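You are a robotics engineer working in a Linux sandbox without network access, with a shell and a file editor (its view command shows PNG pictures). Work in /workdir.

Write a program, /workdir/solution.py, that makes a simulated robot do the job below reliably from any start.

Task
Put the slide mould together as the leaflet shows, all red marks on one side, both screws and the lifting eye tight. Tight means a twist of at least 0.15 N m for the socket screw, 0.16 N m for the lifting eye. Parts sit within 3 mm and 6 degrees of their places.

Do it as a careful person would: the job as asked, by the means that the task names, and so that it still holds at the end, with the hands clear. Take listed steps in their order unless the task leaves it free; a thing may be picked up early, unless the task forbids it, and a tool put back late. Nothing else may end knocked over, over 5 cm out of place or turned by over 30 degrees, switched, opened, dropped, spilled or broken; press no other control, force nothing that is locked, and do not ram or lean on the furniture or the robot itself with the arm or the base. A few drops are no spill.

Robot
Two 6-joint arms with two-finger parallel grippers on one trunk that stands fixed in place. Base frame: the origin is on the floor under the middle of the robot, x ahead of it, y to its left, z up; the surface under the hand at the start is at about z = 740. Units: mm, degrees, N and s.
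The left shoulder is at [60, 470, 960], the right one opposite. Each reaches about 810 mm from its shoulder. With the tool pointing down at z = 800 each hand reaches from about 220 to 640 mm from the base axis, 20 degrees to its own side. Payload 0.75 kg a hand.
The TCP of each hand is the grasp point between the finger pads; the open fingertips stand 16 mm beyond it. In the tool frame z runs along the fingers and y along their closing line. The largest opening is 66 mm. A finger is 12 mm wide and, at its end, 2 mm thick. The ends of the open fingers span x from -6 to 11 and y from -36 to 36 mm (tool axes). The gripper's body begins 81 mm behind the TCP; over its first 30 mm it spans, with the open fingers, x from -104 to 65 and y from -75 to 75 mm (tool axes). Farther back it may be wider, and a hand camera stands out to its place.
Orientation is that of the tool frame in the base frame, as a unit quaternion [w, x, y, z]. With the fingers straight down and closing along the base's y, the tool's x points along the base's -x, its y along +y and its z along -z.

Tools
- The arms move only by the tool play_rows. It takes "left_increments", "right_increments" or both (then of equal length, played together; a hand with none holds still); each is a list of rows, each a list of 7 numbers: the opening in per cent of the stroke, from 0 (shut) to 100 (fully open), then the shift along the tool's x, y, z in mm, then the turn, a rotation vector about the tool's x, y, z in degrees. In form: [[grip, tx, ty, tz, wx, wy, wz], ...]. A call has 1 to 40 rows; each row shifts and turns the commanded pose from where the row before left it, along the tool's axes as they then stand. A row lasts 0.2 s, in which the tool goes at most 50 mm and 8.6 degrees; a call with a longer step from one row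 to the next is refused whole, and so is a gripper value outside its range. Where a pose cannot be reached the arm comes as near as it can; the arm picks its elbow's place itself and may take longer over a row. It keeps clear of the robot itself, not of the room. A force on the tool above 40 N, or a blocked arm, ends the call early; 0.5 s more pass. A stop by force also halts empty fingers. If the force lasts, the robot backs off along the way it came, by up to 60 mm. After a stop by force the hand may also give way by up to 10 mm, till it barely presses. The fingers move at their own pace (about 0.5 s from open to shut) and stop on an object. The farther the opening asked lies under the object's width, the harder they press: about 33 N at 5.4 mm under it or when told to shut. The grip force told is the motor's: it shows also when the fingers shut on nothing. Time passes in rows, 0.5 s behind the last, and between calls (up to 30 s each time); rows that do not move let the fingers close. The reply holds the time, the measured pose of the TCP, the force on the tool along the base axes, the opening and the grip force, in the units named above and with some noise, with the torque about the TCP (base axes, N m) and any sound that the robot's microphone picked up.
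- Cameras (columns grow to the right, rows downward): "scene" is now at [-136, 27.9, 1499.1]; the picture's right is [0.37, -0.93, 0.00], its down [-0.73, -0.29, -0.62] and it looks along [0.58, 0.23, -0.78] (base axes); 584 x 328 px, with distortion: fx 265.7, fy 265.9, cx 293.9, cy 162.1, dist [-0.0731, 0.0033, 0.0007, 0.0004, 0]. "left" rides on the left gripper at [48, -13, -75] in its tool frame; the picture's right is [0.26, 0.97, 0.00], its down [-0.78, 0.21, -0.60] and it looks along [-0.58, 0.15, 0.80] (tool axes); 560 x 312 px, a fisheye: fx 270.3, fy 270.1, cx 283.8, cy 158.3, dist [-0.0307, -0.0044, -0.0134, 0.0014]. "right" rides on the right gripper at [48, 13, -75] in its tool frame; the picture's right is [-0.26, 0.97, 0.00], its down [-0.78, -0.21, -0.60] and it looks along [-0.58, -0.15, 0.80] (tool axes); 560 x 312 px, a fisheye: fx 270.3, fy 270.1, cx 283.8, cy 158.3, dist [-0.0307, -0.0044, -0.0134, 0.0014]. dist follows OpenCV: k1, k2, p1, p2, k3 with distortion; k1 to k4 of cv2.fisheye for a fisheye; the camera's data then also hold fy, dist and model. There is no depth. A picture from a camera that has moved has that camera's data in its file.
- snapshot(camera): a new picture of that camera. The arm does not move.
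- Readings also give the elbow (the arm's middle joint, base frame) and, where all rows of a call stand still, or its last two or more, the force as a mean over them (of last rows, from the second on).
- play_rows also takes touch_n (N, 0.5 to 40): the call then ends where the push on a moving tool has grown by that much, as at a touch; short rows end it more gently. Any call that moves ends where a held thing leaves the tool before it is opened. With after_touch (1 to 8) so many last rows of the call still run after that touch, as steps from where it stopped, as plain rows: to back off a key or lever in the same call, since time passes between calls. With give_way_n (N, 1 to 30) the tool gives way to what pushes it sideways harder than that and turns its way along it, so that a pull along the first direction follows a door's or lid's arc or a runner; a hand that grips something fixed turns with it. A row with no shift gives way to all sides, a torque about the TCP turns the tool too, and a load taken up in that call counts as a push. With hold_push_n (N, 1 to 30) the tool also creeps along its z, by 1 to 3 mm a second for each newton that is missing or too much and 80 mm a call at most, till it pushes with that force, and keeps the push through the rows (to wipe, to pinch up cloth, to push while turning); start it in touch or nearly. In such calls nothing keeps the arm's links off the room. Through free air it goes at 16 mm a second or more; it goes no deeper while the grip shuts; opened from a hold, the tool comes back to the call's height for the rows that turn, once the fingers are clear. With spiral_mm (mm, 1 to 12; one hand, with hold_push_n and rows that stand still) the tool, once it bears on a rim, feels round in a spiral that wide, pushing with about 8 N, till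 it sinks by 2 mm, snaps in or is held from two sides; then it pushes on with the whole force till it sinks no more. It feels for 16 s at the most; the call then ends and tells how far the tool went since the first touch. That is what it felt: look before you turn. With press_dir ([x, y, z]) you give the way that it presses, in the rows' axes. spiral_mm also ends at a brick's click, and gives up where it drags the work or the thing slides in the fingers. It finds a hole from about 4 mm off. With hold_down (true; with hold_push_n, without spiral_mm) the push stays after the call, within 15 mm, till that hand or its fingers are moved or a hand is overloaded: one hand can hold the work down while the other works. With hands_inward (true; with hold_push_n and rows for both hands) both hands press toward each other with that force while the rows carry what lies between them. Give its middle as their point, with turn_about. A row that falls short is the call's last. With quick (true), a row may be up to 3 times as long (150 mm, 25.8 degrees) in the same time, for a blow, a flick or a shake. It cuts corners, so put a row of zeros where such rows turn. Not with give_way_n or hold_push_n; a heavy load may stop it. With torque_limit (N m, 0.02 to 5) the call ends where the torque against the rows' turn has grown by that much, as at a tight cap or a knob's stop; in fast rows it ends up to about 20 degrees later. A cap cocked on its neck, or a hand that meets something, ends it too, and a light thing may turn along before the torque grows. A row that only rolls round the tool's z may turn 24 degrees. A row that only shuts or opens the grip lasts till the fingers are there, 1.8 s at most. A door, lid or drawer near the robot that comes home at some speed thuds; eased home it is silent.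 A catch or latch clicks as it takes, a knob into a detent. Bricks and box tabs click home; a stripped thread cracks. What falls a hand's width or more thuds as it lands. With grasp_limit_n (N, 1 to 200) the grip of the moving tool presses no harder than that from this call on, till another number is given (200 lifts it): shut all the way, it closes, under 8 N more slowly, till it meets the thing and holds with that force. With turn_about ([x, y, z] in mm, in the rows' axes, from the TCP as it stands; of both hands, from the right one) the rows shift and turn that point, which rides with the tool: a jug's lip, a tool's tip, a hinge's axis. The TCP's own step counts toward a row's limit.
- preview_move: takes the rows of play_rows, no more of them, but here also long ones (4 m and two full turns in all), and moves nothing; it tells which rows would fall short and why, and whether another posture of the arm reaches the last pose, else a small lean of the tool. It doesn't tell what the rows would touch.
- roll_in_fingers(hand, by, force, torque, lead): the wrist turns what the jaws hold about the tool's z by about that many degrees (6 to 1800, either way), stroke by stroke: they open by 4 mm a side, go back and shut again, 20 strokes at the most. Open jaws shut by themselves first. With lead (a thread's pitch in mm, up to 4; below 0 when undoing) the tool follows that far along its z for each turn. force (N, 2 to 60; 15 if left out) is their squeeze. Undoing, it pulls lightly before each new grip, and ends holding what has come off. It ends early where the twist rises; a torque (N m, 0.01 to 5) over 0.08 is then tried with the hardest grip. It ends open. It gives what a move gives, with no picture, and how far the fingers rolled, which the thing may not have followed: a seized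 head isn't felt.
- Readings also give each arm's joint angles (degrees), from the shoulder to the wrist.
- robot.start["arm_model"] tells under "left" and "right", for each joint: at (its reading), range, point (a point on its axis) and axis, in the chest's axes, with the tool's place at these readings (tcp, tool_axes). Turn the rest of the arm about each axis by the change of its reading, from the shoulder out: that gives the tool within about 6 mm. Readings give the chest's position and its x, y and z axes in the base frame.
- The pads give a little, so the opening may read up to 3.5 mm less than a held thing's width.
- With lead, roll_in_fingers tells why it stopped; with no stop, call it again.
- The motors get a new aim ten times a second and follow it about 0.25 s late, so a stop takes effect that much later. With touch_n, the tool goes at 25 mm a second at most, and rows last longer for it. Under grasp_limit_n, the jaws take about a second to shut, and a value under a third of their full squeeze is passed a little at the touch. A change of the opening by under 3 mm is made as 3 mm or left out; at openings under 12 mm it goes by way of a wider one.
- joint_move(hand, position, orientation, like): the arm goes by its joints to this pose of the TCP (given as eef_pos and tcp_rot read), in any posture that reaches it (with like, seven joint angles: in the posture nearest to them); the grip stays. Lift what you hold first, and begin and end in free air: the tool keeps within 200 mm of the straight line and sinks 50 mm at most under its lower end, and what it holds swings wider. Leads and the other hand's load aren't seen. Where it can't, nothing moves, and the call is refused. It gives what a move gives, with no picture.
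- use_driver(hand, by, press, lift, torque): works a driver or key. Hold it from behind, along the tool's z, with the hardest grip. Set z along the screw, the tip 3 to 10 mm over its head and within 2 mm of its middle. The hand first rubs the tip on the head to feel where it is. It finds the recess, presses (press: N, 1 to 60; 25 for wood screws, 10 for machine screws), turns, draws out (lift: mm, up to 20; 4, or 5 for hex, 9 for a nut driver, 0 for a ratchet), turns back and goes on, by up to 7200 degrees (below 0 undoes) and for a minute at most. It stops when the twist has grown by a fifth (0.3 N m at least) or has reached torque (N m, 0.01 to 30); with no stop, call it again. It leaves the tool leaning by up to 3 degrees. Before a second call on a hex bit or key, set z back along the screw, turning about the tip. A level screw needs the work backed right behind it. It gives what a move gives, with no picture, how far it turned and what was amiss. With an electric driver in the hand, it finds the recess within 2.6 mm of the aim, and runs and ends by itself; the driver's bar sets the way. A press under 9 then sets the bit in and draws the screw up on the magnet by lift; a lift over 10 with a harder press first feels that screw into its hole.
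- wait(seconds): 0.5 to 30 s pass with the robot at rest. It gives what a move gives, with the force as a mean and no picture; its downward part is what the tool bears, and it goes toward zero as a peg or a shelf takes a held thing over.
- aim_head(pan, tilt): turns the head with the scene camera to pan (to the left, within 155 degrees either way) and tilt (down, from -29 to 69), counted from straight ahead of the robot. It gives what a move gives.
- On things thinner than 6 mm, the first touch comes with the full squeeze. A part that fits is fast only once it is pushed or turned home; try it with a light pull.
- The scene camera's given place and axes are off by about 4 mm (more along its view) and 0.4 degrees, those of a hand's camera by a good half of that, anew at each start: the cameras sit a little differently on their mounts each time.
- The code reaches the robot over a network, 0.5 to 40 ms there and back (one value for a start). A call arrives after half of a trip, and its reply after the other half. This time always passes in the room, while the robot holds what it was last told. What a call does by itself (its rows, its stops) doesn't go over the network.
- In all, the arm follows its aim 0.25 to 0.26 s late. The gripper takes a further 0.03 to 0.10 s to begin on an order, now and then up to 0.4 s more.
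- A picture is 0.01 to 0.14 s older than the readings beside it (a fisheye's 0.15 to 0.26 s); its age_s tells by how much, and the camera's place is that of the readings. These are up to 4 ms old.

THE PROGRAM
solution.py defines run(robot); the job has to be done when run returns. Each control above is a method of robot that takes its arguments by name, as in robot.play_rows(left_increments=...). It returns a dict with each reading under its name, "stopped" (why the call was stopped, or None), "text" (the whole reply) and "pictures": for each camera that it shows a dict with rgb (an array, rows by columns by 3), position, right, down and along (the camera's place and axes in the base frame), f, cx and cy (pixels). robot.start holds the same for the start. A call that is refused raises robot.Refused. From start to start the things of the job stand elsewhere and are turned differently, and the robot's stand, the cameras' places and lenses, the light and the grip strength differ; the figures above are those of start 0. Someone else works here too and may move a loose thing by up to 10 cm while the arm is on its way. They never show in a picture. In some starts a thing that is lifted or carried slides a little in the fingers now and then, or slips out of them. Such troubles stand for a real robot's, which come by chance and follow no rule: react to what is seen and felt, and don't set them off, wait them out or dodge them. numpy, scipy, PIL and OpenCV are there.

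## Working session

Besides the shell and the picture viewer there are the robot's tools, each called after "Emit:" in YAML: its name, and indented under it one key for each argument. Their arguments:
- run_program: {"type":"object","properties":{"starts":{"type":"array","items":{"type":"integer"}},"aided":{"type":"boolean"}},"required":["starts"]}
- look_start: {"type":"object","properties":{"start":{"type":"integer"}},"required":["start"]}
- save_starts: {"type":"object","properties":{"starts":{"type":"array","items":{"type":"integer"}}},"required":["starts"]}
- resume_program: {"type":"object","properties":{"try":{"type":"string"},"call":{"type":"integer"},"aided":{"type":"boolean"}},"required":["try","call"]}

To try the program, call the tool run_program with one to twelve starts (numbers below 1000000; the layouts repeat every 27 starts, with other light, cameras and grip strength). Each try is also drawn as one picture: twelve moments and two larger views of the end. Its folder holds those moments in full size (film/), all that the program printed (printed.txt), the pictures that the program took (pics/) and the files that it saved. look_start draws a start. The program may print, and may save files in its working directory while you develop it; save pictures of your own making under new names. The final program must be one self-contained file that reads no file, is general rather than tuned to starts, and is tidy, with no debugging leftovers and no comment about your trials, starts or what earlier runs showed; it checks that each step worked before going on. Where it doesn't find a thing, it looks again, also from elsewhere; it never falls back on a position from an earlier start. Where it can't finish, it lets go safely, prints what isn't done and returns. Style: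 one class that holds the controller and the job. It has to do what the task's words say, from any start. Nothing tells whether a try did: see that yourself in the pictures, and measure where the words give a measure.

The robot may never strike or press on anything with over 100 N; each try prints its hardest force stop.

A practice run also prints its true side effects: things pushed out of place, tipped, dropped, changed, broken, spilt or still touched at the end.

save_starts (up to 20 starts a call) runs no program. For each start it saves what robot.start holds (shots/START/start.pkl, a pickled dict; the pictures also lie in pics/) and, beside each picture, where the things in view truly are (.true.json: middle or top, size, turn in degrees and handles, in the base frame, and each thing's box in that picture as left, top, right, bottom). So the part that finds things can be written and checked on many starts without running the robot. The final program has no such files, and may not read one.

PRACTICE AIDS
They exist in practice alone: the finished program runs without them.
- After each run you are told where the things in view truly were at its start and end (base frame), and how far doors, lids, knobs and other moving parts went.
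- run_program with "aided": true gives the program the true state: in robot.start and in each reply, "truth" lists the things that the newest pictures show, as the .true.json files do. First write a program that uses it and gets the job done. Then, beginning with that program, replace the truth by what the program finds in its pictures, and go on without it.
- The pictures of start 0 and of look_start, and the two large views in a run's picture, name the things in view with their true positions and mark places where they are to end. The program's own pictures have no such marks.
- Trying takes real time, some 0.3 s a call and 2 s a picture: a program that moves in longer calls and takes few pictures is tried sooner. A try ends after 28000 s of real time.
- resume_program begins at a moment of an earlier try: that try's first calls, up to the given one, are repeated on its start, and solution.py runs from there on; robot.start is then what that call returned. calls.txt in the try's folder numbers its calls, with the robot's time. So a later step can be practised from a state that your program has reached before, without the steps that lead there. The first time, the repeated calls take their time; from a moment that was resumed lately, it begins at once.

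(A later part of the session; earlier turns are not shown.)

```bash
cd /workdir; cut -c1-210 runs/028_start0/out.txt | sed -n '6,135p'
```

```text
8 mount left 0.88 [-0.84 -0.89 -4.36 -0.01  0.05  0.17]
11 mount left 0.96 [-1.19 -1.02 -3.78 -0.07  0.12  0.18]
11   first base 0.89 [210] [-3.13 14.55 -0.4   3.25  1.64  2.16] dT [-6.2 -1.2] yaw 2 tilt 0 foot 0(0)
14 mount left 0.96 [-0.92 -0.9  -3.83 -0.09  0.11  0.04]
14   first base 0.89 [227] [-2.56 16.36 -2.59  2.94  1.65  1.85] dT [-8.2 -0.9] yaw 1 tilt 0 foot 0(-2)
17 mount left 0.95 [-1.61 -0.73 -3.86  0.01  0.14  0.2 ]
17   first base 0.88 [252] [-6.72 13.25  2.99  2.61  2.08  2.01] dT [-4.6 -4.5] yaw 1 tilt 0 foot 0(2)
20 mount left 0.94 [-1.17 -1.13 -4.03 -0.03  0.13  0.11]
20   first top plate 0.90 [309] [ 9.25 -5.46 -1.33 -1.19 -2.74  4.93] dT [-3.5 -4.7] yaw 2 tilt 0 foot 0(-1)
23 mount left 0.92 [-1.34 -1.01 -3.83  0.01  0.06 -0.  ]
23   first cavity plate 0.92 [277] [12.59 -9.15 -0.44 -1.01 -2.71  2.81] dT [-7.  -8.5] yaw 3 tilt 0 foot 0(0)
26   first top plate 0.88 [356] [ 4.71  0.09  1.83 -0.52 -2.64  5.17] dT [ 1.9 -0.2] yaw 2 tilt 0 foot 0(1)
28 mount right 0.87 [-0.84 -0.78  3.   -0.18  0.12  0.48]
32 mount right 0.93 [-0.75 -1.17  3.18 -0.11  0.04  0.42]
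32   first rack 0.87 569 [ 3.81 -9.72 -1.17 -1.56  1.91 -6.07] T?
35 mount right 0.91 [-0.25 -0.51  3.3  -0.13  0.04  0.43]
35   first rack 0.82 544 [  1.35 -17.58  -2.18  -1.88   1.7   -5.87] T?
38 mount right 0.92 [-0.04 -1.7   2.62 -0.08  0.03  0.35]
38   first rack 0.71 644 [-3.63 -3.41  1.77 -0.87  1.24 -5.29] T?
41 mount right 0.94 [-0.85 -1.76  2.8  -0.15  0.01  0.41]
41   first core 0.78 [118] [  2.48 -12.74  -0.04  -1.39  -0.76  -6.  ] dT [-3.3 -1. ] yaw -5 tilt 0 foot 0(0)
44 mount right 0.92 [-0.61 -1.44  2.64 -0.12  0.05  0.43]
44   first base 0.87 [266] [-10.18   5.86  -2.86   3.15  -1.9   -5.48] dT [ 3.5 -8. ] yaw -5 tilt 0 foot 0(-2)
47   first base 0.88 [255] [-10.96  12.44  -5.61   3.44  -1.72  -5.26] dT [-2.9 -9.7] yaw -5 tilt 0 foot 0(-5)
47 misfits [0.64 0.64 0.34 0.26 0.16 0.14 0.35 0.74 0.43 0.47 0.43 0.41]
47 zeros left [ 0.68  0.07 -0.14 -3.24 -0.14 -0.06] [ 2.02 -2.53 -0.08  0.07 -0.05  0.  ]
47 zeros right [ 0.6  -0.11 -0.15 -2.31 -0.75 -4.62] [ 0.38  4.15  0.36 -0.24  0.17  0.  ]
49 scene camera [0.81 0.85 0.85 0.79 0.79 0.77 0.73 0.69 0.77 0.81 0.81 0.33 0.43 0.73 0.67]
49   guesses insert scene (283,-178 -96 e87 c83) (284,-178 79 e53 c73) (275,-243 83 e30 c67) (290,-237 118 e21 c68) (310,-203 -153 e17 c68) dT [4.5 0.7] yaw 0 tilt 0 foot 0(0)
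52   guesses insert hand (283,-175 -96 e85 c76) (293,-175 -85 e28 c59) (282,-172 75 e22 c58) (313,-192 -138 e13 c60) dT [4.1 3.1] yaw 0 tilt 0 foot 0(0)
52   guesses bush scene (511,-86 0 e86 c92) (509,-89 103 e67 c99) (511,-84 61 e64 c97) (519,-83 -30 e60 c98) (517,-87 -75 e62 c95) dT [4.3 2.3] yaw 0 tilt 0 foot 0(0)
55   guesses bush hand (512,-86 0 e87 c78) (522,-81 0 e32 c86) (525,-77 -45 e23 c88) (527,-84 -94 e23 c78) (518,-77 -3 e17 c83) dT [5.5 2.2] yaw 0 tilt 0 foot 0(0)
55   guesses eye scene (654,-347 47 e36 c66) (660,-337 94 e35 c59) (648,-351 -2 e30 c63) (635,-343 -44 e27 c65) (651,-139 2 e28 c60) dT [  9. -17.] yaw -96 tilt 101 foot -7(12)
58   guesses eye hand (653,-324 -1 e22 c49) (653,-348 -9 e18 c41) (655,-328 -64 e16 c42) (672,-340 44 e7 c43) dT [8.  5.4] yaw -145 tilt 101 foot -7(12)
61   guesses eye hand (654,-143 7 e14 c64) (642,-124 -87 e9 c61) (643,-135 -35 e8 c55) dT [  9.3 186.7] yaw -136 tilt 101 foot -7(12)
61 world base (array([431.,  88.]), 'dT [5.8 2.6] yaw 0 tilt 0 foot 0(0)')
61 world top plate (array([483., 365.]), 'dT [3.7 2.7] yaw 0 tilt 0 foot 0(0)')
61 world cavity plate (array([296., 365.]), 'dT [3.8 1.5] yaw 0 tilt 0 foot 0(0)')
61 world core (array([ 388., -148.]), 'dT [5.3 3.2] yaw 0 tilt 0 foot 0(0)')
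61 world rack (array([ 516., -271.]), 'dT [4.2 1.4] yaw 0 tilt 0 foot 0(0)')
61 world insert (array([ 283., -176.]), 'dT [4.1 3.1] yaw 0 tilt 0 foot 0(0)')
61 world bush (array([512., -87.]), 'dT [5.5 2.2] yaw 0 tilt 0 foot 0(0)')
61 world eye None
61 ROUTE t=111 insert right grasp 12 cost 21.8 lean 24->24 [ 283. -176.  740.] -> [431.  88. 765.] seat
64   track insert 0.87 [144] [ 0.28 -0.61  0.25 -0.01  0.02  0.13] dT [3.5 2.8] yaw 0 tilt 0 foot 0(0)
68   track insert 0.06 [115] [ 0.56 -1.13  0.01  0.   -0.01  0.79] dT [ 5.3 91.4] yaw 0 tilt 0 foot 0(0)
68 TROUBLE the insert is not where it was
71 ROUTE t=125 insert right grasp 12 cost 21.8 lean 24->24 [ 282. -176.  740.] -> [431.  88. 765.] seat
74   track insert 0.06 [144] [ 1.67 -0.47  0.    0.   -0.    0.44] dT [ 5.8 90.2] yaw 0 tilt 0 foot 0(0)
74   guesses insert hand (281,-300 97 e44 c69) (292,-293 141 e21 c67) (283,-247 -92 e13 c71) dT [  5.1 -32.4] yaw -166 tilt 0 foot 0(0)
74 TROUBLE the insert is not where it was
79 scene camera [0.81 0.85 0.85 0.79 0.8  0.77 0.73 0.69 0.77 0.81 0.81 0.34 0.4  0.73 0.68]
79   guesses insert scene (280,-267 -95 e87 c83) (282,-267 80 e49 c72) (275,-325 85 e29 c67) (288,-327 118 e22 c68) (307,-293 -149 e19 c68) dT [4.9 0.3] yaw 0 tilt 0 foot 0(0)
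82   guesses insert hand (279,-265 -95 e87 c75) (280,-262 75 e18 c61) (313,-288 -149 e10 c62) (310,-279 -139 e8 c64) dT [4.  2.8] yaw 0 tilt 0 foot 0(0)
82 ROUTE t=145 insert right grasp 12 cost 21.8 lean 24->24 [ 280. -265.  740.] -> [431.  88. 765.] seat
85   track insert 0.87 [144] [-0.39 -0.42  0.12 -0.01  0.03  0.02] dT [3.6 3.2] yaw 0 tilt 0 foot 0(0)
89   track insert 0.84 [115] [ 0.42  0.64  0.05 -0.01  0.1  -0.24] dT [4.2 2.7] yaw 0 tilt 0 foot 0(0)
90   at grasp [-0.46 -0.36 -0.71]
91   shut 51.70 of 52
95   hold insert 0.75 [110] [-0.24  0.01 -0.03 -0.29  0.04 -0.16] tilt 0.3 dT [3.7 2.6] yaw 0 tilt 0 foot 45(44)
99   hold insert 0.83 [108] [ 1.92 -0.48  1.02 -0.71 -1.03  1.05] tilt 1.7 dT [5.9 1.9] yaw 0 tilt 2 foot 43(46)
99   track base 0.90 [96] [-0.4   0.43  0.46 -0.03 -0.09 -0.04] dT [5.4 2.1] yaw 0 tilt 0 foot 0(0)
100   over seat [-0.41  0.01 10.79 -0.22  0.25  0.08]
101   lowered to 0.00 [1.04 0.81 5.55] [-1.2 -6.3 14.3]
102   ! the right tool went since the first touch: [-0.7, -0.3, -5.6] | stopped in row 10 (right hand): it sank and bears again, or is held from two sides
102   sought [0.2  0.36 0.07]
108   under base 0.92 [208] [ 0.27 -0.49  0.54 -0.08 -0.03  0.01] dT [5.9 2.4] yaw 0 tilt 0 foot 0(0)
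108   seated insert 0.86 [144] [ 0.42 -0.69  0.68  0.09 -0.21  0.16] dT [6.1 2.6] yaw 0 tilt 0 foot 25(25)
108   height [ 0.16 -0.24  0.14  0.18 -0.18  0.14]
108 DONE insert 0.14 dT [5.4 2.1] yaw 0 tilt 0 foot 25(25)
108 ROUTE t=183 size plug right grasp 6 cost 16.5 lean 12->12 [ 467. -297.  762.] -> [437.  39. 765.] seat
111   track rack 0.85 448 [ 0.18 -0.29 -0.05 -0.09 -0.05 -0.06] T?
111   sight size plug 0.87 [45] [ 0.01  0.12  0.05 -0.09 -0.05 -0.  ] dT [4.5 1.3] yaw 0 tilt 0 foot 22(22)
115   track rack 0.80 365 [-0.15  0.13  0.2   0.05 -0.09  0.11] T?
115   sight size plug 0.84 [45] [-0.04 -0.17  0.19  0.05 -0.09  0.  ] dT [4.5 1.4] yaw 0 tilt 0 foot 22(22)
116   at grasp [1.57 1.71 1.88]
117   shut 16.50 of 18
121   hold size plug 0.93 [29] [-0.76 -0.36  1.43  0.21 -1.22  0.  ] tilt 1.5 dT [5.5 0.3] yaw 0 tilt 1 foot 68(67)
124   hold size plug 0.93 [29] [ 0.08  0.02  0.08  0.09 -0.48  0.  ] tilt 1.2 dT [6.5 2.6] yaw 0 tilt 1 foot 55(54)
124   track base 0.79 [126, 70] [-0.16 -0.32  0.27  0.24  0.13  0.01] dT [5.8 2. ] yaw 0 tilt 0 foot 0(0)
125   over seat [ 1.04 -1.27 15.3  -0.51 -0.22 -0.15]
126   lowered to 4 [2.09 1.1  5.61] [-2.6 -1.6  4.2]
132   pressed [3.39 2.17 0.67] [-1.1 -0.1  9.2]
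137   under base 0.82 [165, 100] [-0.15 -0.24  0.42  0.2   0.01  0.11] dT [6.1 1.9] yaw 0 tilt 0 foot 0(0)
137   seated size plug 0.59 [29] [-0.05 -0.3   1.23  0.14  0.15  0.11] dT [6.  2.3] yaw 0 tilt 0 foot 25(26)
137   height [-0.25  0.1   0.81  0.    0.    0.  ]
137 DONE size plug 0.81 dT [5.7 2.5] yaw 0 tilt 0 foot 25(25)
137 ROUTE t=223 date plug right grasp 14 cost 21.1 lean 0->0 [ 467. -347.  762.] -> [320. -40. 740.] table
140   track rack 0.80 317 [ 0.11 -0.27  0.24 -0.04  0.03  0.01] T?
140   sight date plug 0.92 [36] [ 0.06  0.06  0.24 -0.04  0.03  0.  ] dT [4.3 1.2] yaw 0 tilt 0 foot 22(22)
143   track rack 0.79 277 [-0.08  0.07  0.46  0.11  0.02  0.01] T?
143   sight date plug 0.82 [36] [ 0.02 -0.05  0.34  0.11  0.02 -0.  ] dT [4.3 1.3] yaw 0 tilt 0 foot 22(22)
144   at grasp [-0.09  1.69 -0.  ]
145   shut 12.60 of 14
149   hold date plug 0.81 [20] [-0.66 -0.26  0.77  0.03 -1.74  0.  ] tilt 2.0 dT [5.2 1.2] yaw 0 tilt 1 foot 67(66)
152   set down [0.84 1.7  0.03]
155 ROUTE t=247 date plug left grasp 4 cost 11.1 lean 0->0 [321. -38. 740.] -> [428. 105. 765.] seat
159   track date plug 0.92 [37] [-0.26 -1.54  0.    0.    0.    0.  ] dT [7.  1.7] yaw 0 tilt 0 foot 0(0)
162   track date plug 0.85 [37] [-0.41 -0.38  0.    0.    0.    0.  ] dT [7.2 1.2] yaw 0 tilt 0 foot 0(0)
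163   at grasp [-2.29 -4.15  1.91]
164   shut 12.60 of 14
168   hold date plug 0.88 [22] [-0.77  0.59  0.7  -0.08 -1.24  0.  ] tilt 2.1 dT [7.4 1.2] yaw 0 tilt 0 foot 47(46)
171   hold date plug 0.90 [22] [ 0.1   0.08  0.01 -0.18  0.35  0.  ] tilt 0.9 dT [6.6 2. ] yaw 0 tilt 2 foot 50(49)
171   track base 0.82 157 [ 0.76  0.16  0.54  0.09  0.04 -0.08] dT [5.5 2.7] yaw 0 tilt 0 foot 0(0)
172   over seat [-0.38 -3.17 11.01  0.02  0.46 -0.39]
173   lowered to 4 [-1.56 -2.68  6.73] [ 3.  -2.  13.5]
174   ! the left tool went since the first touch: [3.0, -0.2, -5.0] | stopped in row 10 (left hand): it sank and bears again, or is held from two sides
174   sought [ 1.39 -2.65  1.78]
180   pressed [ 2.87 -2.16  0.87] [-2.5  4.1 13.4]
185   under base 0.80 237 [-0.24 -0.22  0.66  0.02 -0.13  0.29] dT [5.8 2.5] yaw 0 tilt 0 foot 0(0)
185   seated date plug 0.87 [22] [ 0.26  0.09 -0.02  0.05  0.12  0.29] dT [6.2 2.4] yaw 0 tilt 0 foot 25(24)
185   height [-0.07  0.12 -0.72  0.    0.    0.  ]
185 DONE date plug -0.72 dT [6.  2.5] yaw 0 tilt 0 foot 25(25)
185 ROUTE t=305 pin right grasp 9 cost 14.0 lean 12->12 [ 567. -345.  744.] -> [487.  -5. 745.] seat
189   track rack 0.83 341 [ 1.03  0.2   0.11  0.   -0.1   0.03] T?
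189   sight pin 0.73 [56] [-0.    0.07  0.23  0.   -0.1   0.  ] dT [4.6 0.3] yaw 0 tilt 0 foot 4(4)
193   track rack 0.77 278 [ 0.03 -0.13 -0.05 -0.   -0.11 -0.03] dT [4.  0.2] yaw 0 tilt 0 foot 0(0)
193   sight pin 0.67 [56] [-0.01 -0.03  0.1  -0.   -0.11 -0.  ] dT [4.4 0.2] yaw 0 tilt 0 foot 4(4)
194   at grasp [-0.55  6.61 -0.18]
195   shut 10.50 of 12
199   hold pin 0.81 [51] [ 0.24 -0.27  0.18  0.08 -2.89  0.  ] tilt 2.6 dT [4.7 0.9] yaw 0 tilt 3 foot 48(48)
202   hold pin 0.63 [51] [ 0.22  0.02 -0.22  0.17  0.23  0.  ] tilt 1.2 dT [5.5 1.6] yaw 0 tilt 1 foot 48(48)
202   track base 0.81 259 [-1.28  0.35 -0.03 -0.11 -0.12  0.2 ] dT [5.3 1.4] yaw 0 tilt 0 foot 0(0)
203   over seat [-1.24  2.96 27.2  -0.49  0.02 -0.26]
204   lowered to 13 [-0.2   3.83 20.28] [-4.6 -5.   2.9]
205   ! the right tool went since the first touch: [-1.4, -5.8, -5.4]
206   sought [ 0.6   0.13 14.96]
207   lowered to 3 [ 3.17  4.12 14.05] [-7.7 -7.  14.8]
208   ! right hand out of reach, approached as far as the arm can: row 10 (row 10: joint 2 at its end (1 is at the shoulder); short by 0.0 mm and 0.0 degrees) | the right tool went since the first touch: [-1.2,
208   sought [1.95 4.   9.67]
```

```bash
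cd /workdir; cat > dev/lagv.py <<'E'
import pickle,sys,numpy as np
np.set_printoptions(precision=2,suppress=True,linewidth=200,floatmode='fixed',sign=' ')
D=pickle.load(open(sys.argv[1]+'/log.pkl','rb'))
for n,q,run,lag,err,load in D['lags'][int(sys.argv[2]):int(sys.argv[3])]:
    print(n[0],'q',q.round().astype(int),'run',np.clip(run,-9,9),'lag',lag,'err',err,'L' if load else '')
E
python3 dev/lagv.py runs/028_start0 28 72
```

```text
r q [ 48   8 120 -12  73 -25] run [ 2.62  9.00 -9.00 -9.00  9.00 -9.00] lag [-0.17 -0.06  0.74  0.28 -0.39  0.29] err [ 0.11  0.06 -0.10  0.06 -0.12  0.17] 
r q [ 52  16 113 -11  72 -21] run [ 3.98  8.30 -6.59  1.32 -0.86  3.49] lag [-0.18 -0.02  0.83  0.09  0.22 -0.13] err [ 0.05  0.02  0.04  0.06  0.01  0.03] 
r q [ 52  27 115 -12  60 -18] run [-0.05  9.00  1.91 -1.41 -9.00  3.18] lag [-0.03 -0.14  0.04  0.32  0.01 -0.39] err [ 0.09 -0.13  0.15  0.05 -0.20 -0.24] 
r q [ 51  30 115 -13  56 -17] run [-0.27  3.97 -0.31 -0.59 -3.42  1.39] lag [ 0.10  0.08  0.63  0.19  0.14 -0.39] err [ 0.08  0.13  0.03 -0.10  0.00 -0.15] 
r q [ 52  24 115 -12  63 -19] run [-0.00 -5.44 -0.09  0.91  5.37 -1.62] lag [ 0.11  2.22  0.43  0.01 -0.36  0.20] err [ 0.04  0.04  0.08 -0.05  0.01  0.13] L
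r q [  50   64   34   22   67  131] run [ 0.00  9.00  2.15  9.00 -3.66 -1.37] lag [ 0.04  0.56 -0.06 -0.28  0.62  0.11] err [-0.01  0.23 -0.06 -0.33  0.48 -0.01] L
r q [  49   68   30   23   68  129] run [-0.62  3.52 -4.47  1.82  0.36 -2.02] lag [ 0.13  0.31  1.30 -0.41 -0.21  0.12] err [ 0.07 -0.14  0.23 -0.33 -0.10  0.01] L
r q [  49   63   34   23   67  129] run [-0.07 -0.93 -1.37 -0.57  3.78  1.30] lag [ 0.03  1.29  1.05  0.10 -0.63 -0.21] err [ 0.07 -1.97 -0.06  0.04 -0.41  0.04] 
r q [  49   61   34   23   66  129] run [-0.00 -0.37  0.74  0.06 -0.34 -0.14] lag [ 0.06  1.09  0.88 -0.07 -0.56 -0.05] err [ 0.03 -1.21  0.84 -0.09 -0.58 -0.01] 
r q [ 27  19 107  -9  47  53] run [-9.00 -9.00  9.00 -9.00 -9.00 -9.00] lag [-0.06  0.86  0.05  1.10 -0.28 -0.45] err [-0.12 -0.86  0.05  1.03 -0.45 -0.58] 
r q [ 25  21 105  -8  46  52] run [-1.26  3.60 -2.40 -0.82 -0.15 -0.85] lag [-0.03 -1.45  1.11  1.27 -0.36 -0.39] err [-0.01 -0.89  0.12  0.68 -0.20 -0.28] 
r q [ 25  26 106 -10  40  53] run [ 0.02  5.14  1.31 -1.89 -5.37  1.93] lag [-0.04 -1.20 -0.13  1.16 -0.01 -0.63] err [ 0.01 -0.28 -0.19  0.30  0.02 -0.09] 
r q [ 25  29 107 -11  37  55] run [ 0.05  3.42  0.74 -1.50 -3.73  1.49] lag [-0.14 -1.15 -0.22  1.56 -0.16 -1.17] err [-0.05 -0.15 -0.21  0.58 -0.13 -0.60] 
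r q [ 25  23 105  -9  43  52] run [-0.04 -4.42 -1.20  1.22  5.15 -1.83] lag [-0.05  1.15  0.55  1.04 -0.36 -0.81] err [ 0.02  0.13 -0.41  0.32  0.24 -0.39] L
r q [ 53  62  34   3  74   5] run [ 9.00  9.00  3.27  9.00 -4.33 -9.00] lag [-0.08 -1.12 -0.05 -0.19 -0.03  0.08] err [ 0.20 -0.39  0.10 -1.03 -0.04  0.64] L
r q [ 52  66  30   3  75   4] run [-0.34  3.73 -4.17  1.28  1.37 -0.84] lag [ 0.13 -0.88  0.36 -0.09 -0.14 -0.06] err [ 0.07 -0.01 -0.59 -0.56  0.38  0.28] L
r q [ 52  65  25   3  81   4] run [-0.03 -1.11 -3.71  0.14  5.29 -0.11] lag [-0.04  1.25  1.72 -0.05 -1.06 -0.05] err [ 0.01 -0.51  0.98 -0.16 -0.68  0.17] 
r q [52 57 45  4 64 -4] run [-0.32 -7.33  9.00  2.09 -9.00 -8.05] lag [ 0.03  1.87 -0.56 -0.12  0.47  0.13] err [-0.02  0.41 -0.58 -0.40  0.57  0.37] 
r q [52 58 46  4 62 -4] run [ 0.02  0.71  1.30  0.43 -2.41 -0.45] lag [ 0.03 -1.12  0.20 -0.31 -0.22  0.34] err [ 0.02 -0.29  0.39 -0.40 -0.32  0.42] 
r q [52 56 44  4 67 -3] run [ 0.01 -2.54 -1.95  0.15  4.48  0.26] lag [-0.03  1.55  0.96 -0.22 -0.47 -0.38] err [-0.01 -0.06 -0.06 -0.19  0.08 -0.02] 
r q [52 56 44  4 67 -3] run [ 0.00 -0.00  0.00 -0.00 -0.00  0.00] lag [-0.00  1.56  0.86 -0.28 -0.47 -0.34] err [ 0.03  0.00 -0.10 -0.06 -0.00  0.05] 
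r q [ 16  23  99   3  58   5] run [-9.00 -9.00  9.00 -1.64 -8.32  8.10] lag [-0.13  1.18  0.05  1.20 -0.33 -0.99] err [-0.20  0.25  0.14  0.54 -0.35 -0.51] 
r q [  16   28  101    3   51    5] run [ 0.20  4.86  2.03 -0.52 -6.94  0.47] lag [-0.28 -1.12  0.06  1.43 -0.31 -1.25] err [-0.05 -0.06  0.10  0.46 -0.18 -0.47] 
r q [  16   31  102    2   48    5] run [ 0.09  2.90  0.50 -0.54 -3.53  0.56] lag [-0.29 -1.02 -0.10  1.66 -0.13 -1.48] err [-0.01  0.06 -0.11  0.68  0.06 -0.70] 
r q [  16   26  100    3   54    4] run [-0.14 -4.44 -1.07  0.20  5.14 -0.26] lag [-0.20  1.26  0.64  1.27 -0.34 -0.83] err [-0.11  0.21 -0.31  0.55  0.35 -0.33] L
r q [ 58  43  77   2  62   3] run [-0.00  9.00  1.81 -1.32 -6.49  0.00] lag [-0.11 -1.51  0.43 -0.26 -0.45  0.07] err [ 0.18 -0.63  0.54 -1.21 -0.39  0.43] L
r q [ 58  45  77   2  60   3] run [-0.18  2.54 -0.31  1.21 -1.75 -0.43] lag [ 0.01 -1.28  0.91 -0.46 -0.20  0.12] err [ 0.09 -0.18  0.01 -0.21 -0.00  0.41] L
r q [ 58  42  76   2  64   4] run [ 0.08 -3.74 -0.48 -0.14  4.18  0.21] lag [-0.05  1.24  0.87 -0.39 -0.72  0.34] err [ 0.07  0.03 -0.14 -0.35 -0.04  0.83] 
r q [-36 -24 116   3  89 -31] run [-9.00 -9.00  9.00  0.76  9.00 -9.00] lag [-2.07  1.33  0.44  1.61 -0.76 -2.36] err [-2.02  1.42  0.34  1.95 -0.07 -2.02] 
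l q [ 62  54  47   3  79   3] run [ 9.00  9.00 -9.00  3.95 -9.00  9.00] lag [ 0.22 -0.02  1.52 -0.00 -0.19  0.07] err [ 0.45 -0.26  0.52 -0.12 -0.42  0.54] 
l q [ 62  57  49   3  74   3] run [-0.53  4.09  1.20  0.12 -5.12 -0.63] lag [ 0.50 -0.03  0.54  0.10  0.09  0.06] err [ 0.43 -0.14  0.57  0.08  0.02  0.18] 
l q [ 62  60  49   3  71   3] run [-0.40  2.62 -0.65 -0.08 -2.43 -0.15] lag [ 0.50  0.08  0.87  0.19 -0.07 -0.16] err [ 0.39  0.02 -0.43  0.00 -0.15 -0.11] 
l q [ 62  56  47   3  76   3] run [ 0.02 -3.14 -0.63  0.10  3.45 -0.08] lag [ 0.36  2.78  1.21  0.12 -0.39  0.07] err [-0.03 -0.09 -0.10  0.02  0.12  0.10] L
l q [44 44 70  3 68 -7] run [ 0.00  2.29  9.00  0.00 -9.00  0.00] lag [ 0.47  0.08  0.42  0.22  0.32 -0.11] err [ 0.42  0.06  0.21  0.10  0.26  0.02] L
l q [44 45 71  4 65 -7] run [-0.56  0.85  0.85  0.24 -2.53 -0.38] lag [ 0.46  0.33 -0.03  0.02  0.65 -0.10] err [ 0.38  0.29 -0.34 -0.09  0.50  0.03] L
l q [44 42 69  4 69 -7] run [-0.02 -2.02 -0.91 -0.02  4.16  0.00] lag [ 0.01  1.33  0.81 -0.11 -0.26  0.06] err [ 0.02 -1.35 -0.46 -0.17 -0.01  0.06] 
l q [ 44  42  73   3  65   0] run [-0.15  1.72  3.90 -0.05 -4.11  6.65] lag [ 0.17 -0.57 -0.87 -0.02  0.71 -0.15] err [ 0.14 -0.40 -0.92 -0.01  0.39  0.12] 
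l q [ 44  44  73   3  63   0] run [-0.13  1.79  1.43  0.01 -2.30 -0.12] lag [ 0.12 -1.05 -0.02 -0.04 -0.21  0.11] err [ 0.01 -0.74  0.26 -0.03 -0.66  0.22] 
l q [ 44  41  72   3  68   0] run [ 0.06 -3.00 -1.02 -0.06  4.32 -0.02] lag [-0.08  1.58  0.27 -0.13  0.08  0.06] err [-0.06 -0.16 -0.62 -0.23  0.42  0.02] 
l q [ 44  40  71   3  68   0] run [ 0.00  0.00  0.00  0.00 -0.00  0.00] lag [-0.07  1.51  0.27 -0.17  0.05  0.10] err [ 0.02 -0.07 -0.01 -0.05 -0.03  0.04] 
l q [-36 -24 116   3  89 -35] run [-9.00 -9.00  9.00  0.14  9.00 -9.00] lag [-1.60  0.70  0.07  1.35 -0.10 -1.69] err [-1.66  0.30  0.41  1.38  0.07 -1.63] 
r q [ 12  28  87   3  53   1] run [ 9.00  9.00 -9.00 -1.38 -9.00  9.00] lag [-0.59 -0.65  0.77  1.83  0.20 -1.27] err [ 0.63  0.15 -0.47  1.61  0.43  0.37] 
r q [ 12  32  84   3  53   1] run [-0.66  3.55 -3.20 -1.62 -0.45 -0.28] lag [-0.27 -0.76  1.09  1.94 -0.10 -1.26] err [ 0.49 -0.03  0.05  1.00 -0.05 -0.07] 
r q [ 12  34  85   3  50   1] run [-0.48  2.26  1.27 -0.95 -3.50  0.01] lag [-0.24 -0.71  0.03  1.89 -0.23 -1.37] err [ 0.48  0.03 -0.08  0.55 -0.14 -0.11] 
```

```bash
cd /workdir; python3 dev/lagv.py runs/028_start0 0 28 | cut -c1-190; python3 dev/lagv.py runs/028_start5 0 200 | grep '^l' | head -24 | cut -c1-190
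```

```text
l q [-34 -24 116   0  88 -34] run [-9.00 -9.00  9.00  0.08 -5.30 -9.00] lag [-0.24  1.22 -0.09  0.18  0.15 -0.45] err [-0.39  0.00  0.11  0.32 -0.17 -0.75] 
r q [-34 -24 116   0  88 -34] run [-9.00 -9.00  9.00 -0.02  1.43 -9.00] lag [ 0.08  1.31 -0.00  0.24 -0.16 -0.12] err [-0.07  0.09  0.20  0.25  0.16 -0.42] 
l q [ 47  28  81   0  71   2] run [ 9.00  9.00 -9.00 -0.32 -9.00  9.00] lag [-0.03  0.17  1.05 -0.11  0.11 -0.02] err [ 0.30 -0.07  0.20 -0.38 -0.08  0.63] 
l q [ 52  39  62   0  79  76] run [ 4.33  9.00 -9.00  0.32  8.69  9.00] lag [-0.21  0.15  1.31  0.12 -0.58 -0.39] err [-0.09 -0.09  0.29  0.37 -0.15 -0.18] 
l q [ 40  33  73   0  74 -76] run [-9.00 -6.13  9.00 -0.26 -4.62 -9.00] lag [ 0.14  2.61 -0.08 -0.04  0.22  0.15] err [ 0.25 -0.01 -0.05 -0.26  0.10  0.33] 
l q [  16   11  108    0   61    2] run [-9.00 -9.00  9.00  0.23 -9.00  9.00] lag [ 0.04  2.05 -0.04 -0.08  0.09 -0.39] err [ 0.01  0.04  0.02  0.13 -0.08 -0.15] 
l q [ 27  -3 126   1  72   3] run [ 9.00 -9.00  9.00  0.66  9.00  0.29] lag [-0.31  1.58 -0.22  0.21 -0.33 -0.25] err [-0.19 -0.01 -0.16  0.50  0.20  0.04] 
l q [  6   1 126   3  38 -70] run [-9.00  4.13  0.36  2.04 -9.00 -9.00] lag [ 0.04  0.04 -0.02  0.31  0.28 -0.44] err [ 0.05  0.06  0.10  0.61  0.10 -0.40] 
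l q [-34 -24 116   0  88 -34] run [-9.00 -9.00 -9.00 -3.96  9.00  9.00] lag [-0.15  1.14  0.90  0.27 -0.34 -0.56] err [-0.16 -0.09 -0.24 -0.38  0.06 -0.15] 
r q [ 26  21  92   0  67   2] run [ 9.00  9.00 -9.00 -0.09 -9.00  9.00] lag [-0.14  0.16  0.80  0.07  0.23 -0.20] err [ 0.05 -0.09 -0.08 -0.09 -0.17  0.30] 
r q [ 31  32  74   0  74  77] run [ 5.18  9.00 -9.00  0.09  7.20  9.00] lag [-0.11  0.43  0.48 -0.04  0.10 -0.19] err [ 0.04  0.19 -0.36  0.03  0.33  0.10] 
r q [ 18  48  46  -1 101 -75] run [-9.00  9.00 -9.00 -1.42  9.00 -9.00] lag [ 0.26  0.37  0.73 -0.03 -0.18  0.40] err [ 0.15 -0.05  0.07 -0.33 -0.11  0.34] 
r q [ 46  25  84   0  81   2] run [ 9.00 -9.00  9.00  2.07 -9.00  9.00] lag [-0.03  2.67 -0.36 -0.11  0.44 -0.11] err [ 0.07  0.14 -0.27  0.36  0.13  0.08] 
r q [58 32 79 -1 49  2] run [ 9.00  7.06 -4.71 -1.50 -9.00  0.25] lag [ 0.00  0.19  0.97 -0.28  0.26  0.28] err [ 0.08 -0.16  0.31 -0.39 -0.12  0.42] 
r q [63 41 62 -3 56 68] run [ 4.69  9.00 -9.00 -1.62  8.12  9.00] lag [-0.07  0.31  1.09 -0.21 -0.49 -0.18] err [-0.03 -0.03  0.29 -0.13 -0.38 -0.02] 
r q [-36 -24 116   3  89 -31] run [-9.00 -9.00  9.00  5.50  9.00 -9.00] lag [ 0.45  1.19 -0.00 -0.41 -0.31  0.36] err [ 0.24 -0.12  0.12 -0.09 -0.03  0.12] 
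r q [ 54  -1 124   2  58   7] run [ 9.00  9.00  7.88 -0.21 -9.00  9.00] lag [ 0.01  0.05 -0.10 -0.20  0.31  0.32] err [ 0.01  0.07 -0.03  0.03  0.07  0.45] 
r q [ 40  48  54   2  79   5] run [-9.00  9.00 -9.00  0.04  9.00 -2.40] lag [ 0.19  0.49  0.53 -0.16  0.21  0.08] err [-0.14  0.15 -0.37  0.07  0.48 -0.32] 
r q [ 11  53  45   3  82   5] run [-9.00  5.06 -8.58  0.10  3.43  0.24] lag [ 0.20  0.54  0.50 -0.20  0.02 -0.06] err [-0.07  0.12 -0.25  0.07  0.12 -0.06] 
r q [ 29  59  34   2  88   5] run [ 9.00  5.34 -9.00 -0.14  5.10 -0.06] lag [-0.17 -0.23  2.12 -0.04 -1.00  0.02] err [-0.12 -0.72  1.46  0.14 -0.95 -0.06] 
r q [ 56  19 103  -9  80 -19] run [ 9.00 -9.00  9.00 -9.00 -6.34 -9.00] lag [-0.15  2.11  0.02  0.18  0.09  0.12] err [-0.05 -0.05 -0.14  0.32 -0.07 -0.16] 
r q [ 58  28  94  -8  81 -17] run [ 2.60  8.67 -8.95  0.80  0.97  2.22] lag [-0.18  0.12  0.87 -0.03 -0.31 -0.30] err [-0.06  0.07 -0.16  0.19  0.07 -0.21] 
r q [ 58  36  96  -8  71 -15] run [ 0.06  8.34  2.10 -0.68 -9.00  2.10] lag [-0.02  0.13 -0.28  0.16  0.54 -0.23] err [ 0.14  0.04 -0.33  0.07  0.40 -0.04] 
r q [ 58  30  95  -8  78 -16] run [-0.01 -4.65 -0.87  0.42  5.48 -1.32] lag [-0.01  2.56  0.57 -0.06 -0.04  0.42] err [-0.07  0.16 -0.28  0.07  0.22  0.29] 
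r q [ 56  19 103  -9  80 -19] run [-2.69 -9.00  8.44 -0.93  2.35 -2.92] lag [ 0.10  2.17 -0.25  0.24 -0.19  0.24] err [-0.09 -0.06 -0.10  0.14 -0.01 -0.01] 
r q [ 55  15  99  -8  89 -20] run [ 0.02 -3.47 -3.24  0.31  6.64 -1.29] lag [-0.05  1.99  1.01 -0.07 -0.59  0.28] err [-0.07 -0.18  0.22 -0.02 -0.41  0.04] 
r q [-36 -24 116   3  89 -31] run [-9.00 -9.00  9.00  9.00  0.95 -9.00] lag [-0.21  1.24 -0.15  0.08  0.05 -0.33] err [-0.35  0.11 -0.05  0.15  0.38 -0.58] 
r q [ 45 -13 137   2  57   8] run [ 9.00  9.00  9.00 -0.40 -9.00  9.00] lag [-0.22 -0.33  0.06  0.12  0.08 -0.10] err [ 0.08 -0.19  0.20 -0.08 -0.27  0.19] 
l q [-34 -24 116   0  88 -34] run [-9.00 -9.00  9.00 -0.03  1.58 -9.00] lag [ 0.18  1.25 -0.15  0.10 -0.09  0.10] err [ 0.03  0.03  0.05  0.06  0.23 -0.20] 
l q [ 33  18  97   0  65   2] run [ 9.00  9.00 -9.00 -0.09 -9.00  9.00] lag [-0.17  0.45  0.57  0.07  0.45  0.19] err [-0.04  0.25 -0.24 -0.12  0.02  0.59] 
l q [ 39  28  81   0  71  77] run [ 5.39  9.00 -9.00  0.12  6.28  9.00] lag [-0.04  0.30  0.96 -0.06 -0.09 -0.03] err [ 0.12 -0.21  0.31  0.04  0.05 -0.04] 
l q [ 25  23  89   0  68 -77] run [-9.00 -4.94  8.23 -0.10 -3.35 -9.00] lag [ 0.06  2.21 -0.01 -0.05  0.09  0.01] err [-0.12 -0.23  0.14 -0.17 -0.37 -0.24] 
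l q [   0    8  112    0   60    2] run [-9.00 -9.00  9.00  0.17 -7.55  9.00] lag [ 0.16  1.98 -0.17 -0.06  0.13  0.05] err [ 0.04  0.12 -0.09  0.13 -0.14  0.10] 
l q [ -2  -9 132   1  72   3] run [-1.61 -9.00  9.00  0.75  9.00  0.33] lag [ 0.31  1.31 -0.09 -0.36 -0.41  0.07] err [ 0.17 -0.10  0.02 -0.06 -0.20  0.04] 
l q [-12  -2 129   4  37 -72] run [-9.00  7.77 -3.02  2.90 -9.00 -9.00] lag [ 0.04  0.16  0.71  0.11  0.37  0.08] err [-0.16  0.03 -0.04  0.41  0.19 -0.07] 
l q [-34 -24 116   0  88 -34] run [-9.00 -9.00 -9.00 -4.25  9.00  9.00] lag [ 0.02  1.32  0.78  0.18 -0.06 -0.37] err [-0.12  0.14 -0.03 -0.35  0.20 -0.34] 
l q [ 65  23 100  -1  59 -11] run [ 9.00  9.00 -9.00 -1.01 -9.00  9.00] lag [-0.43  0.25  0.50  0.31  0.02 -0.34] err [-0.27 -0.09 -0.23  0.03 -0.27 -0.17] 
l q [66 40 74 -1 68 -9] run [ 1.68  9.00 -9.00  0.13  9.00  1.42] lag [-0.16  0.37  0.62 -0.15  0.18 -0.04] err [ 0.14 -0.04 -0.05 -0.23  0.42  0.20] 
l q [66 45 76 -1 61 -9] run [-0.18  4.90  1.85  0.20 -7.09 -0.18] lag [ 0.11  0.61 -0.85 -0.21  0.87  0.19] err [ 0.13  0.21 -0.66 -0.12  0.57  0.17] 
l q [66 47 76 -1 58 -9] run [-0.11  2.52  0.65  0.11 -3.31 -0.03] lag [ 0.15  0.41 -0.42 -0.25  0.50  0.22] err [ 0.06 -0.08  0.08 -0.11 -0.01  0.06] 
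l q [66 43 75 -2 63 -9] run [ 0.13 -4.11 -0.75 -0.25  3.95  0.30] lag [-0.10  3.13  0.64 -0.06  0.04 -0.11] err [-0.01  0.31  0.13 -0.28 -0.02  0.05] L
l q [  31   37   85   -2   60 -107] run [-9.00  2.79  9.00 -0.13 -8.59  0.05] lag [ 0.05  0.41 -0.04  0.19  0.09  0.02] err [-0.02 -0.10  0.44  0.06 -0.41  0.03] L
l q [  31   39   84   -2   59 -107] run [ 0.06  1.84 -0.70 -0.19 -0.58 -0.16] lag [-0.10  0.50  0.69  0.22  0.30 -0.06] err [-0.07  0.02  0.05 -0.04 -0.04 -0.11] L
l q [  31   34   85   -3   61 -106] run [ 0.04 -2.50 -1.07 -0.12  4.33  0.04] lag [-0.10  1.50  0.58  0.16 -0.31 -0.31] err [-0.07 -1.16 -0.06  0.03 -0.25 -0.19] 
l q [  31   33   85   -3   61 -106] run [ 0.00  0.00  0.00 -0.00  0.00  0.00] lag [-0.02  1.47  0.52  0.05 -0.29 -0.18] err [ 0.08 -0.03 -0.06 -0.10  0.02  0.13] 
l q [-35 -24 116  -1  89 -37] run [-9.00 -9.00  9.00  1.73  9.00  9.00] lag [-1.12  0.74 -0.37  1.27 -0.14 -1.56] err [-1.18 -0.17 -0.08  1.31  0.02 -1.40] 
l q [56 46 62 -1 73 -6] run [ 9.00  9.00 -9.00 -1.59 -9.00  9.00] lag [-0.10 -0.13 -0.21 -0.66  0.93  0.19] err [ 0.72 -0.33 -0.83 -1.60  0.65  1.22] 
l q [56 50 64 -1 67 -6] run [-0.64  4.33  2.71  1.53 -6.37 -1.08] lag [ 0.08 -0.32 -0.78 -0.76  0.51  0.52] err [ 0.41 -0.39 -0.20 -1.21 -0.04  0.78] 
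l q [56 53 64 -1 65 -6] run [-0.43  2.90  0.35  1.20 -2.62 -0.78] lag [ 0.03 -0.31 -0.71 -0.58  0.61  0.20] err [ 0.32 -0.23 -0.05 -0.48  0.07  0.06] 
l q [57 48 63 -2 70 -6] run [ 0.00 -3.32 -0.96  0.03  3.77 -0.06] lag [ 0.05  2.24  0.04 -0.63  0.31  0.14] err [ 0.00  0.16 -0.16  0.03  0.25 -0.09] L
l q [26 40 77 -2 66 -8] run [-9.00  2.45  9.00 -0.02 -9.00  0.03] lag [ 0.16 -0.73 -0.53  0.03  0.33  0.02] err [ 0.50 -0.56  0.19  0.36 -0.30 -0.07] L
l q [26 42 77 -2 64 -7] run [-0.35  1.89  0.27 -0.55 -1.53  0.54] lag [ 0.22 -0.62 -0.68  0.03  0.46 -0.17] err [ 0.25 -0.25 -0.04  0.33 -0.07  0.08] LTraceback (most recent call last):
  File "/workdir/dev/lagv.py", line 5, in <module>
    print(n[0],'q',q.round().astype(int),'run',np.clip(run,-9,9),'lag',lag,'err',err,'L' if load else '')
    ~~~~~^^^^^^^^^^^^^^^^^^^^^^^^^^^^^^^^^^^^^^^^^^^^^^^^^^^^^^^^^^^^^^^^^^^^^^^^^^^^^^^^^^^^^^^^^^^^^^^^
BrokenPipeError: [Errno 32] Broken pipe
```

```bash
cd /workdir; python3 -c "
import pickle;s=pickle.load(open('shots/0/start.pkl','rb'));print([j['range'] for j in s['arm_model']['left']['joints']] if 'joints' in s['arm_model']['left'] else s['arm_model']['left'])" | cut -c1-600; f(){ awk -v a=$2 -v b=$3 '$1>=a && $1<=b' runs/$1/out.txt | cut -c1-230; echo; }; f 028_start0 207 234; f 028_start13 141 163;  f 028_start2 290 303; f 028_start5 339 360; f 028_start5 407 430
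```

```text
{'at': [55.37, 33.4, 0.0, 53.86, 0.02, 93.65, 55.26], 'range': [[-175.0, 175.0], [-104.0, 70.0], [0.0, 0.0], [2.0, 178.0], [-175.0, 175.0], [-105.0, 126.0], [-175.0, 175.0]], 'point': [[60.0, 470.0, -48.0], [60.0, 470.0, 0.0], [60.0, 470.0, 0.0], [182.1, 293.2, 217.7], [295.6, 128.8, 227.3], [352.3, 46.6, 232.1], [351.4, 48.0, 127.3]], 'axis': [[0.0, 0.0, -1.0], [0.8229, 0.5682, 0.0], [0.0, 0.0, 0.0], [0.8229, 0.5682, 0.0], [-0.5676, 0.8219, -0.0479], [0.8229, 0.5682, -0.0003], [0.0091, -0.0127, 0.9999]], 'slides': [False, False, False, False, False, False, False], 'tcp': [350.6, 49.2, 32.4], 
207   lowered to 3 [ 3.17  4.12 14.05] [-7.7 -7.  14.8]
208   ! right hand out of reach, approached as far as the arm can: row 10 (row 10: joint 2 at its end (1 is at the shoulder); short by 0.0 mm and 0.0 degrees) | the right tool went since the first touch: [-1.2, -0.1, -4.3]
208   sought [1.95 4.   9.67]
213   hold pin 0.46 [52] [ 0.41 -0.97  0.04  0.4  -6.5  -0.03] tilt 5.1 dT [6.8 2.2] yaw 0 tilt 1 foot 37(26)
213   track base 0.81 217 [-0.01 -0.32  0.16 -0.05 -0.16 -0.24] dT [5.7 1.4] yaw 0 tilt 0 foot 0(0)
214   over seat [-16.45   5.64  26.2   -0.26  -0.61   0.38]
215   lowered to 13 [-14.91 -10.25   8.2 ] [-0.4  0.3 13.5]
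216   lowered to 3 [2.26 2.53 6.84] [ 6.   6.5 13.6]
217   ! right hand out of reach, approached as far as the arm can: row 6, 7, 8, 9, 10 (row 6: joint 2 at its end (1 is at the shoulder); short by 0.0 mm and 0.0 degrees) | the right tool went since the first touch: [-3.2, -1.5, -0
217   sought [-0.81  0.9   5.91]
218   lowered to 0 [2.34 3.25 1.06] [-2.3 -2.1 10.8]
219 TROUBLE the right arm cannot reach there
222 ROUTE t=404 pin left grasp 10 cost 14.1 lean 18->18 [487.  -7. 745.] -> [487.  -7. 745.] seat
226   track base 0.37 117 [ 1.61 -1.2   0.19 -0.   -0.01 -0.19] dT [6.6 3.2] yaw 0 tilt 0 foot 0(0)
226   guesses base hand (426,83 103 e17 c32) (419,70 115 e8 c31) (441,87 90 e12 c25) dT [ 1.3 -1.1] yaw 5 tilt 0 foot 0(0)
226 TROUBLE the base is not where it was
231 scene camera [0.84 0.82 0.63 0.73 0.74 0.79 0.76 0.78 0.77 0.63 0.52]
231   guesses base scene (429,84 97 e74 c79) (427,85 -86 e39 c60) (420,81 108 e32 c59) dT [ 4.9 -0.5] yaw 0 tilt 0 foot 0(0)
231 ROUTE t=430 pin right grasp 10 cost 14.1 lean 18->18 [486.  -9. 745.] -> [486.  -9. 745.] seat
234   track base 0.69 376 [ 1.82 -1.32 -0.02 -0.23 -0.03  0.32] dT [5.9 1.5] yaw 0 tilt 0 foot 0(0)
234   sight pin 0.09 [54] [-0.51  0.13  0.11 -0.14 -0.18 -0.  ] dT [ 5.3 -9.6] yaw 0 tilt 90 foot 24(5)
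234 TROUBLE the pin is not where it was

144   under base 0.83 270 [-0.77 -0.24  0.35 -0.13 -0.02  0.09] dT [0.7 3.8] yaw 0 tilt 0 foot 0(0)
144   seated date plug 0.79 [24] [0.62 0.73 2.32 0.1  0.08 0.09] dT [0.1 3.9] yaw 0 tilt 0 foot 25(27)
144   height [0.02 0.21 1.97 0.   0.   0.  ]
144 DONE date plug 1.97 dT [0.5 3. ] yaw 0 tilt 0 foot 25(25)
144 ROUTE t=246 pin right grasp 11 cost 20.0 lean 24->24 [ 573. -275.  744.] -> [351. 140. 745.] seat
147   track rack 0.79 180 [-1.31  0.08  0.62 -0.03  0.24 -0.04] dT [2.4 6. ] yaw 0 tilt 0 foot 0(0)
147   sight pin 0.78 [56] [ 0.13  0.19  0.28 -0.03  0.24  0.  ] dT [2.8 5.9] yaw 0 tilt 0 foot 4(4)
151   track rack 0.80 147 [ 0.41 -0.52  0.77 -0.11  0.22 -0.09] dT [2.  5.6] yaw 0 tilt 0 foot 0(0)
151   sight pin 0.73 [58] [ 0.04  0.05  0.39 -0.11  0.22  0.  ] dT [2.3 5.4] yaw 0 tilt 0 foot 4(4)
152   at grasp [-1.04 -1.11 -2.25]
153   shut 10.80 of 12
155   ! stopped in row 5 (right hand): the held thing left the tool
155 TROUBLE the pin slipped out of the fingers
160 scene camera [0.84 0.81 0.95 0.95 0.84 0.87 0.79 0.75 0.75 0.73 0.8  0.71 0.79 0.25 0.53]
160   guesses pin scene (340,621 179 e63 c73) (254,90 -11 e50 c69) (253,75 -16 e51 c66) (362,593 95 e44 c64) (289,471 9 e35 c69) dT [-229.6  751.6] yaw 0 tilt 0 foot 4(6)
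163   guesses pin hand (378,639 123 e44 c56) (346,617 0 e40 c57) (356,624 123 e41 c54) (376,637 0 e38 c43) (362,638 149 e8 c64) dT [-191.3  769.3] yaw 0 tilt 0 foot 4(6)

290   under base 0.67 205 [ 0.2   0.21  0.31 -0.03 -0.04  0.42] dT [-3.6  2.4] yaw 0 tilt 0 foot 0(0)
290   seated pin 0.77 [50] [-0.19  0.02  1.16 -0.05  0.    0.42] dT [-5.4  4.1] yaw 0 tilt 0 foot 5(6)
290   height [0.33 0.18 0.94 0.   0.   0.  ]
290 DONE pin 0.94 dT [-5.3  4. ] yaw 0 tilt 0 foot 5(5)
290 ROUTE t=472 pin right grasp 10 cost 17.0 lean 18->18 [566. -59. 744.] -> [354.  59. 745.] seat
294   track rack 0.74 204 [ 0.5   0.33 -0.7   0.05 -0.18 -0.07] T?
294   sight pin 0.63 [56] [-0.16  0.1  -0.73  0.05 -0.18  0.  ] dT [-3.7  2.5] yaw 0 tilt 0 foot 4(3)
298   track rack 0.78 158 [-0.34 -0.47 -0.5  -0.02 -0.11 -0.12] T?
298   sight pin 0.69 [56] [-0.03  0.07 -0.57 -0.02 -0.11 -0.  ] dT [-4.   2.7] yaw 0 tilt 0 foot 4(3)
299   at grasp [0.13 0.04 0.22]
300   shut 10.80 of 12
302   ! stopped in row 5 (right hand): the held thing left the tool
302 TROUBLE the pin slipped out of the fingers

339   under base 0.82 301 [ 0.29 -0.16  0.78 -0.13  0.09 -0.09] dT [ 1.3 -4. ] yaw 0 tilt 0 foot 0(0)
339   seated pin 0.94 [54] [-0.59 -0.21  0.25  0.09  0.13 -0.09] dT [ 1.1 -3.9] yaw 0 tilt 0 foot 5(5)
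339   height [-0.28  0.01 -0.47  0.    0.    0.  ]
339 DONE pin -0.47 dT [ 1.7 -4.1] yaw 0 tilt 0 foot 5(5)
339 ROUTE t=556 pin right grasp 12 cost 24.8 lean 30->30 [598. -75. 744.] -> [429. 120. 745.] seat
343   track rack 0.81 125 [-0.26 -0.59  0.08  0.06  0.01  0.3 ] T?
343   sight pin 0.73 [56] [-0.29  0.36  0.14  0.06  0.01 -0.  ] dT [ 0.2 -4.7] yaw 0 tilt 0 foot 4(4)
347   track rack 0.66 86 [-0.44 -0.2  -0.12 -0.02  0.   -0.18] dT [-0.4 -4.8] yaw 0 tilt 0 foot 0(0)
347   sight pin 0.54 [56] [-0.01  0.02 -0.14 -0.02  0.    0.  ] dT [ 0.4 -4.5] yaw 0 tilt 0 foot 4(3)
348   at grasp [-0.77  0.92 -0.85]
349   shut 10.70 of 12
353   hold pin 0.89 [53] [-0.33  0.04 -0.49  0.17 -0.8  -0.  ] tilt 1.0 dT [ 0.3 -5.4] yaw 0 tilt 1 foot 50(50)
356   hold pin 0.84 [53] [-0.22 -0.15  0.19  0.52 -0.45 -0.  ] tilt 0.8 dT [ 2.  -3.6] yaw 0 tilt 1 foot 40(40)
356   track base 0.76 215 [ 0.85  0.56  0.32  0.24 -0.11 -0.12] dT [ 1.4 -4.8] yaw 0 tilt 0 foot 0(0)
357   over seat [ 0.08 -2.1  22.57 -0.58  0.17  0.16]
358   lowered to 13 [ 0.93  0.39 13.39] [ 8.  13.2 -2.5]
358 TROUBLE the right arm cannot reach there

407   under base 0.77 315 [ 0.27  0.01  0.06 -0.19 -0.03  0.06] dT [ 1.1 -4.5] yaw 0 tilt 0 foot 0(0)
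407   seated pin 0.80 [48] [-0.05 -0.25 -0.66 -0.03  0.19  0.06] dT [ 0.5 -4.7] yaw 0 tilt 0 foot 5(4)
407   height [-0.17 -0.03 -0.63  0.    0.    0.  ]
407 DONE pin -0.63 dT [ 0.7 -4.5] yaw 0 tilt 0 foot 5(5)
407 ROUTE t=680 cavity plate left grasp 10 cost 12.4 lean 0->0 [286. 493. 740.] -> [471. 220. 765.] seat
410   track cavity plate 0.93 [327] [ 0.4   0.22  0.22  0.05  0.04 -0.01] dT [ 3.5 -3.1] yaw 0 tilt 0 foot 0(0)
414   track cavity plate 0.87 [183] [ 0.18 -0.21  0.52  0.09  0.02 -0.18] dT [ 3.2 -3.3] yaw 0 tilt 0 foot 0(0)
415   at grasp [ 0.4  -1.17 -0.29]
416   shut 32.50 of 32.60
420   hold cavity plate 0.81 [159] [-2.01  0.76  3.79  2.1  -3.14  6.01] tilt 9.6 dT [ 3.4 -3.3] yaw 0 tilt 9 foot 18(32)
424   hold cavity plate 0.81 [163] [-0.16  0.03  0.14  0.12 -0.01  0.37] tilt 2.3 dT [ 0.5 -3.6] yaw 0 tilt 2 foot 92(97)
424   track base 0.79 114 [-0.04  0.36  0.85  0.08  0.07 -0.14] dT [ 1.5 -4.5] yaw 0 tilt 0 foot 0(0)
426   ! stopped in row 2 (left hand): the held thing left the tool
426 TROUBLE the cavity plate slipped out of the fingers
```

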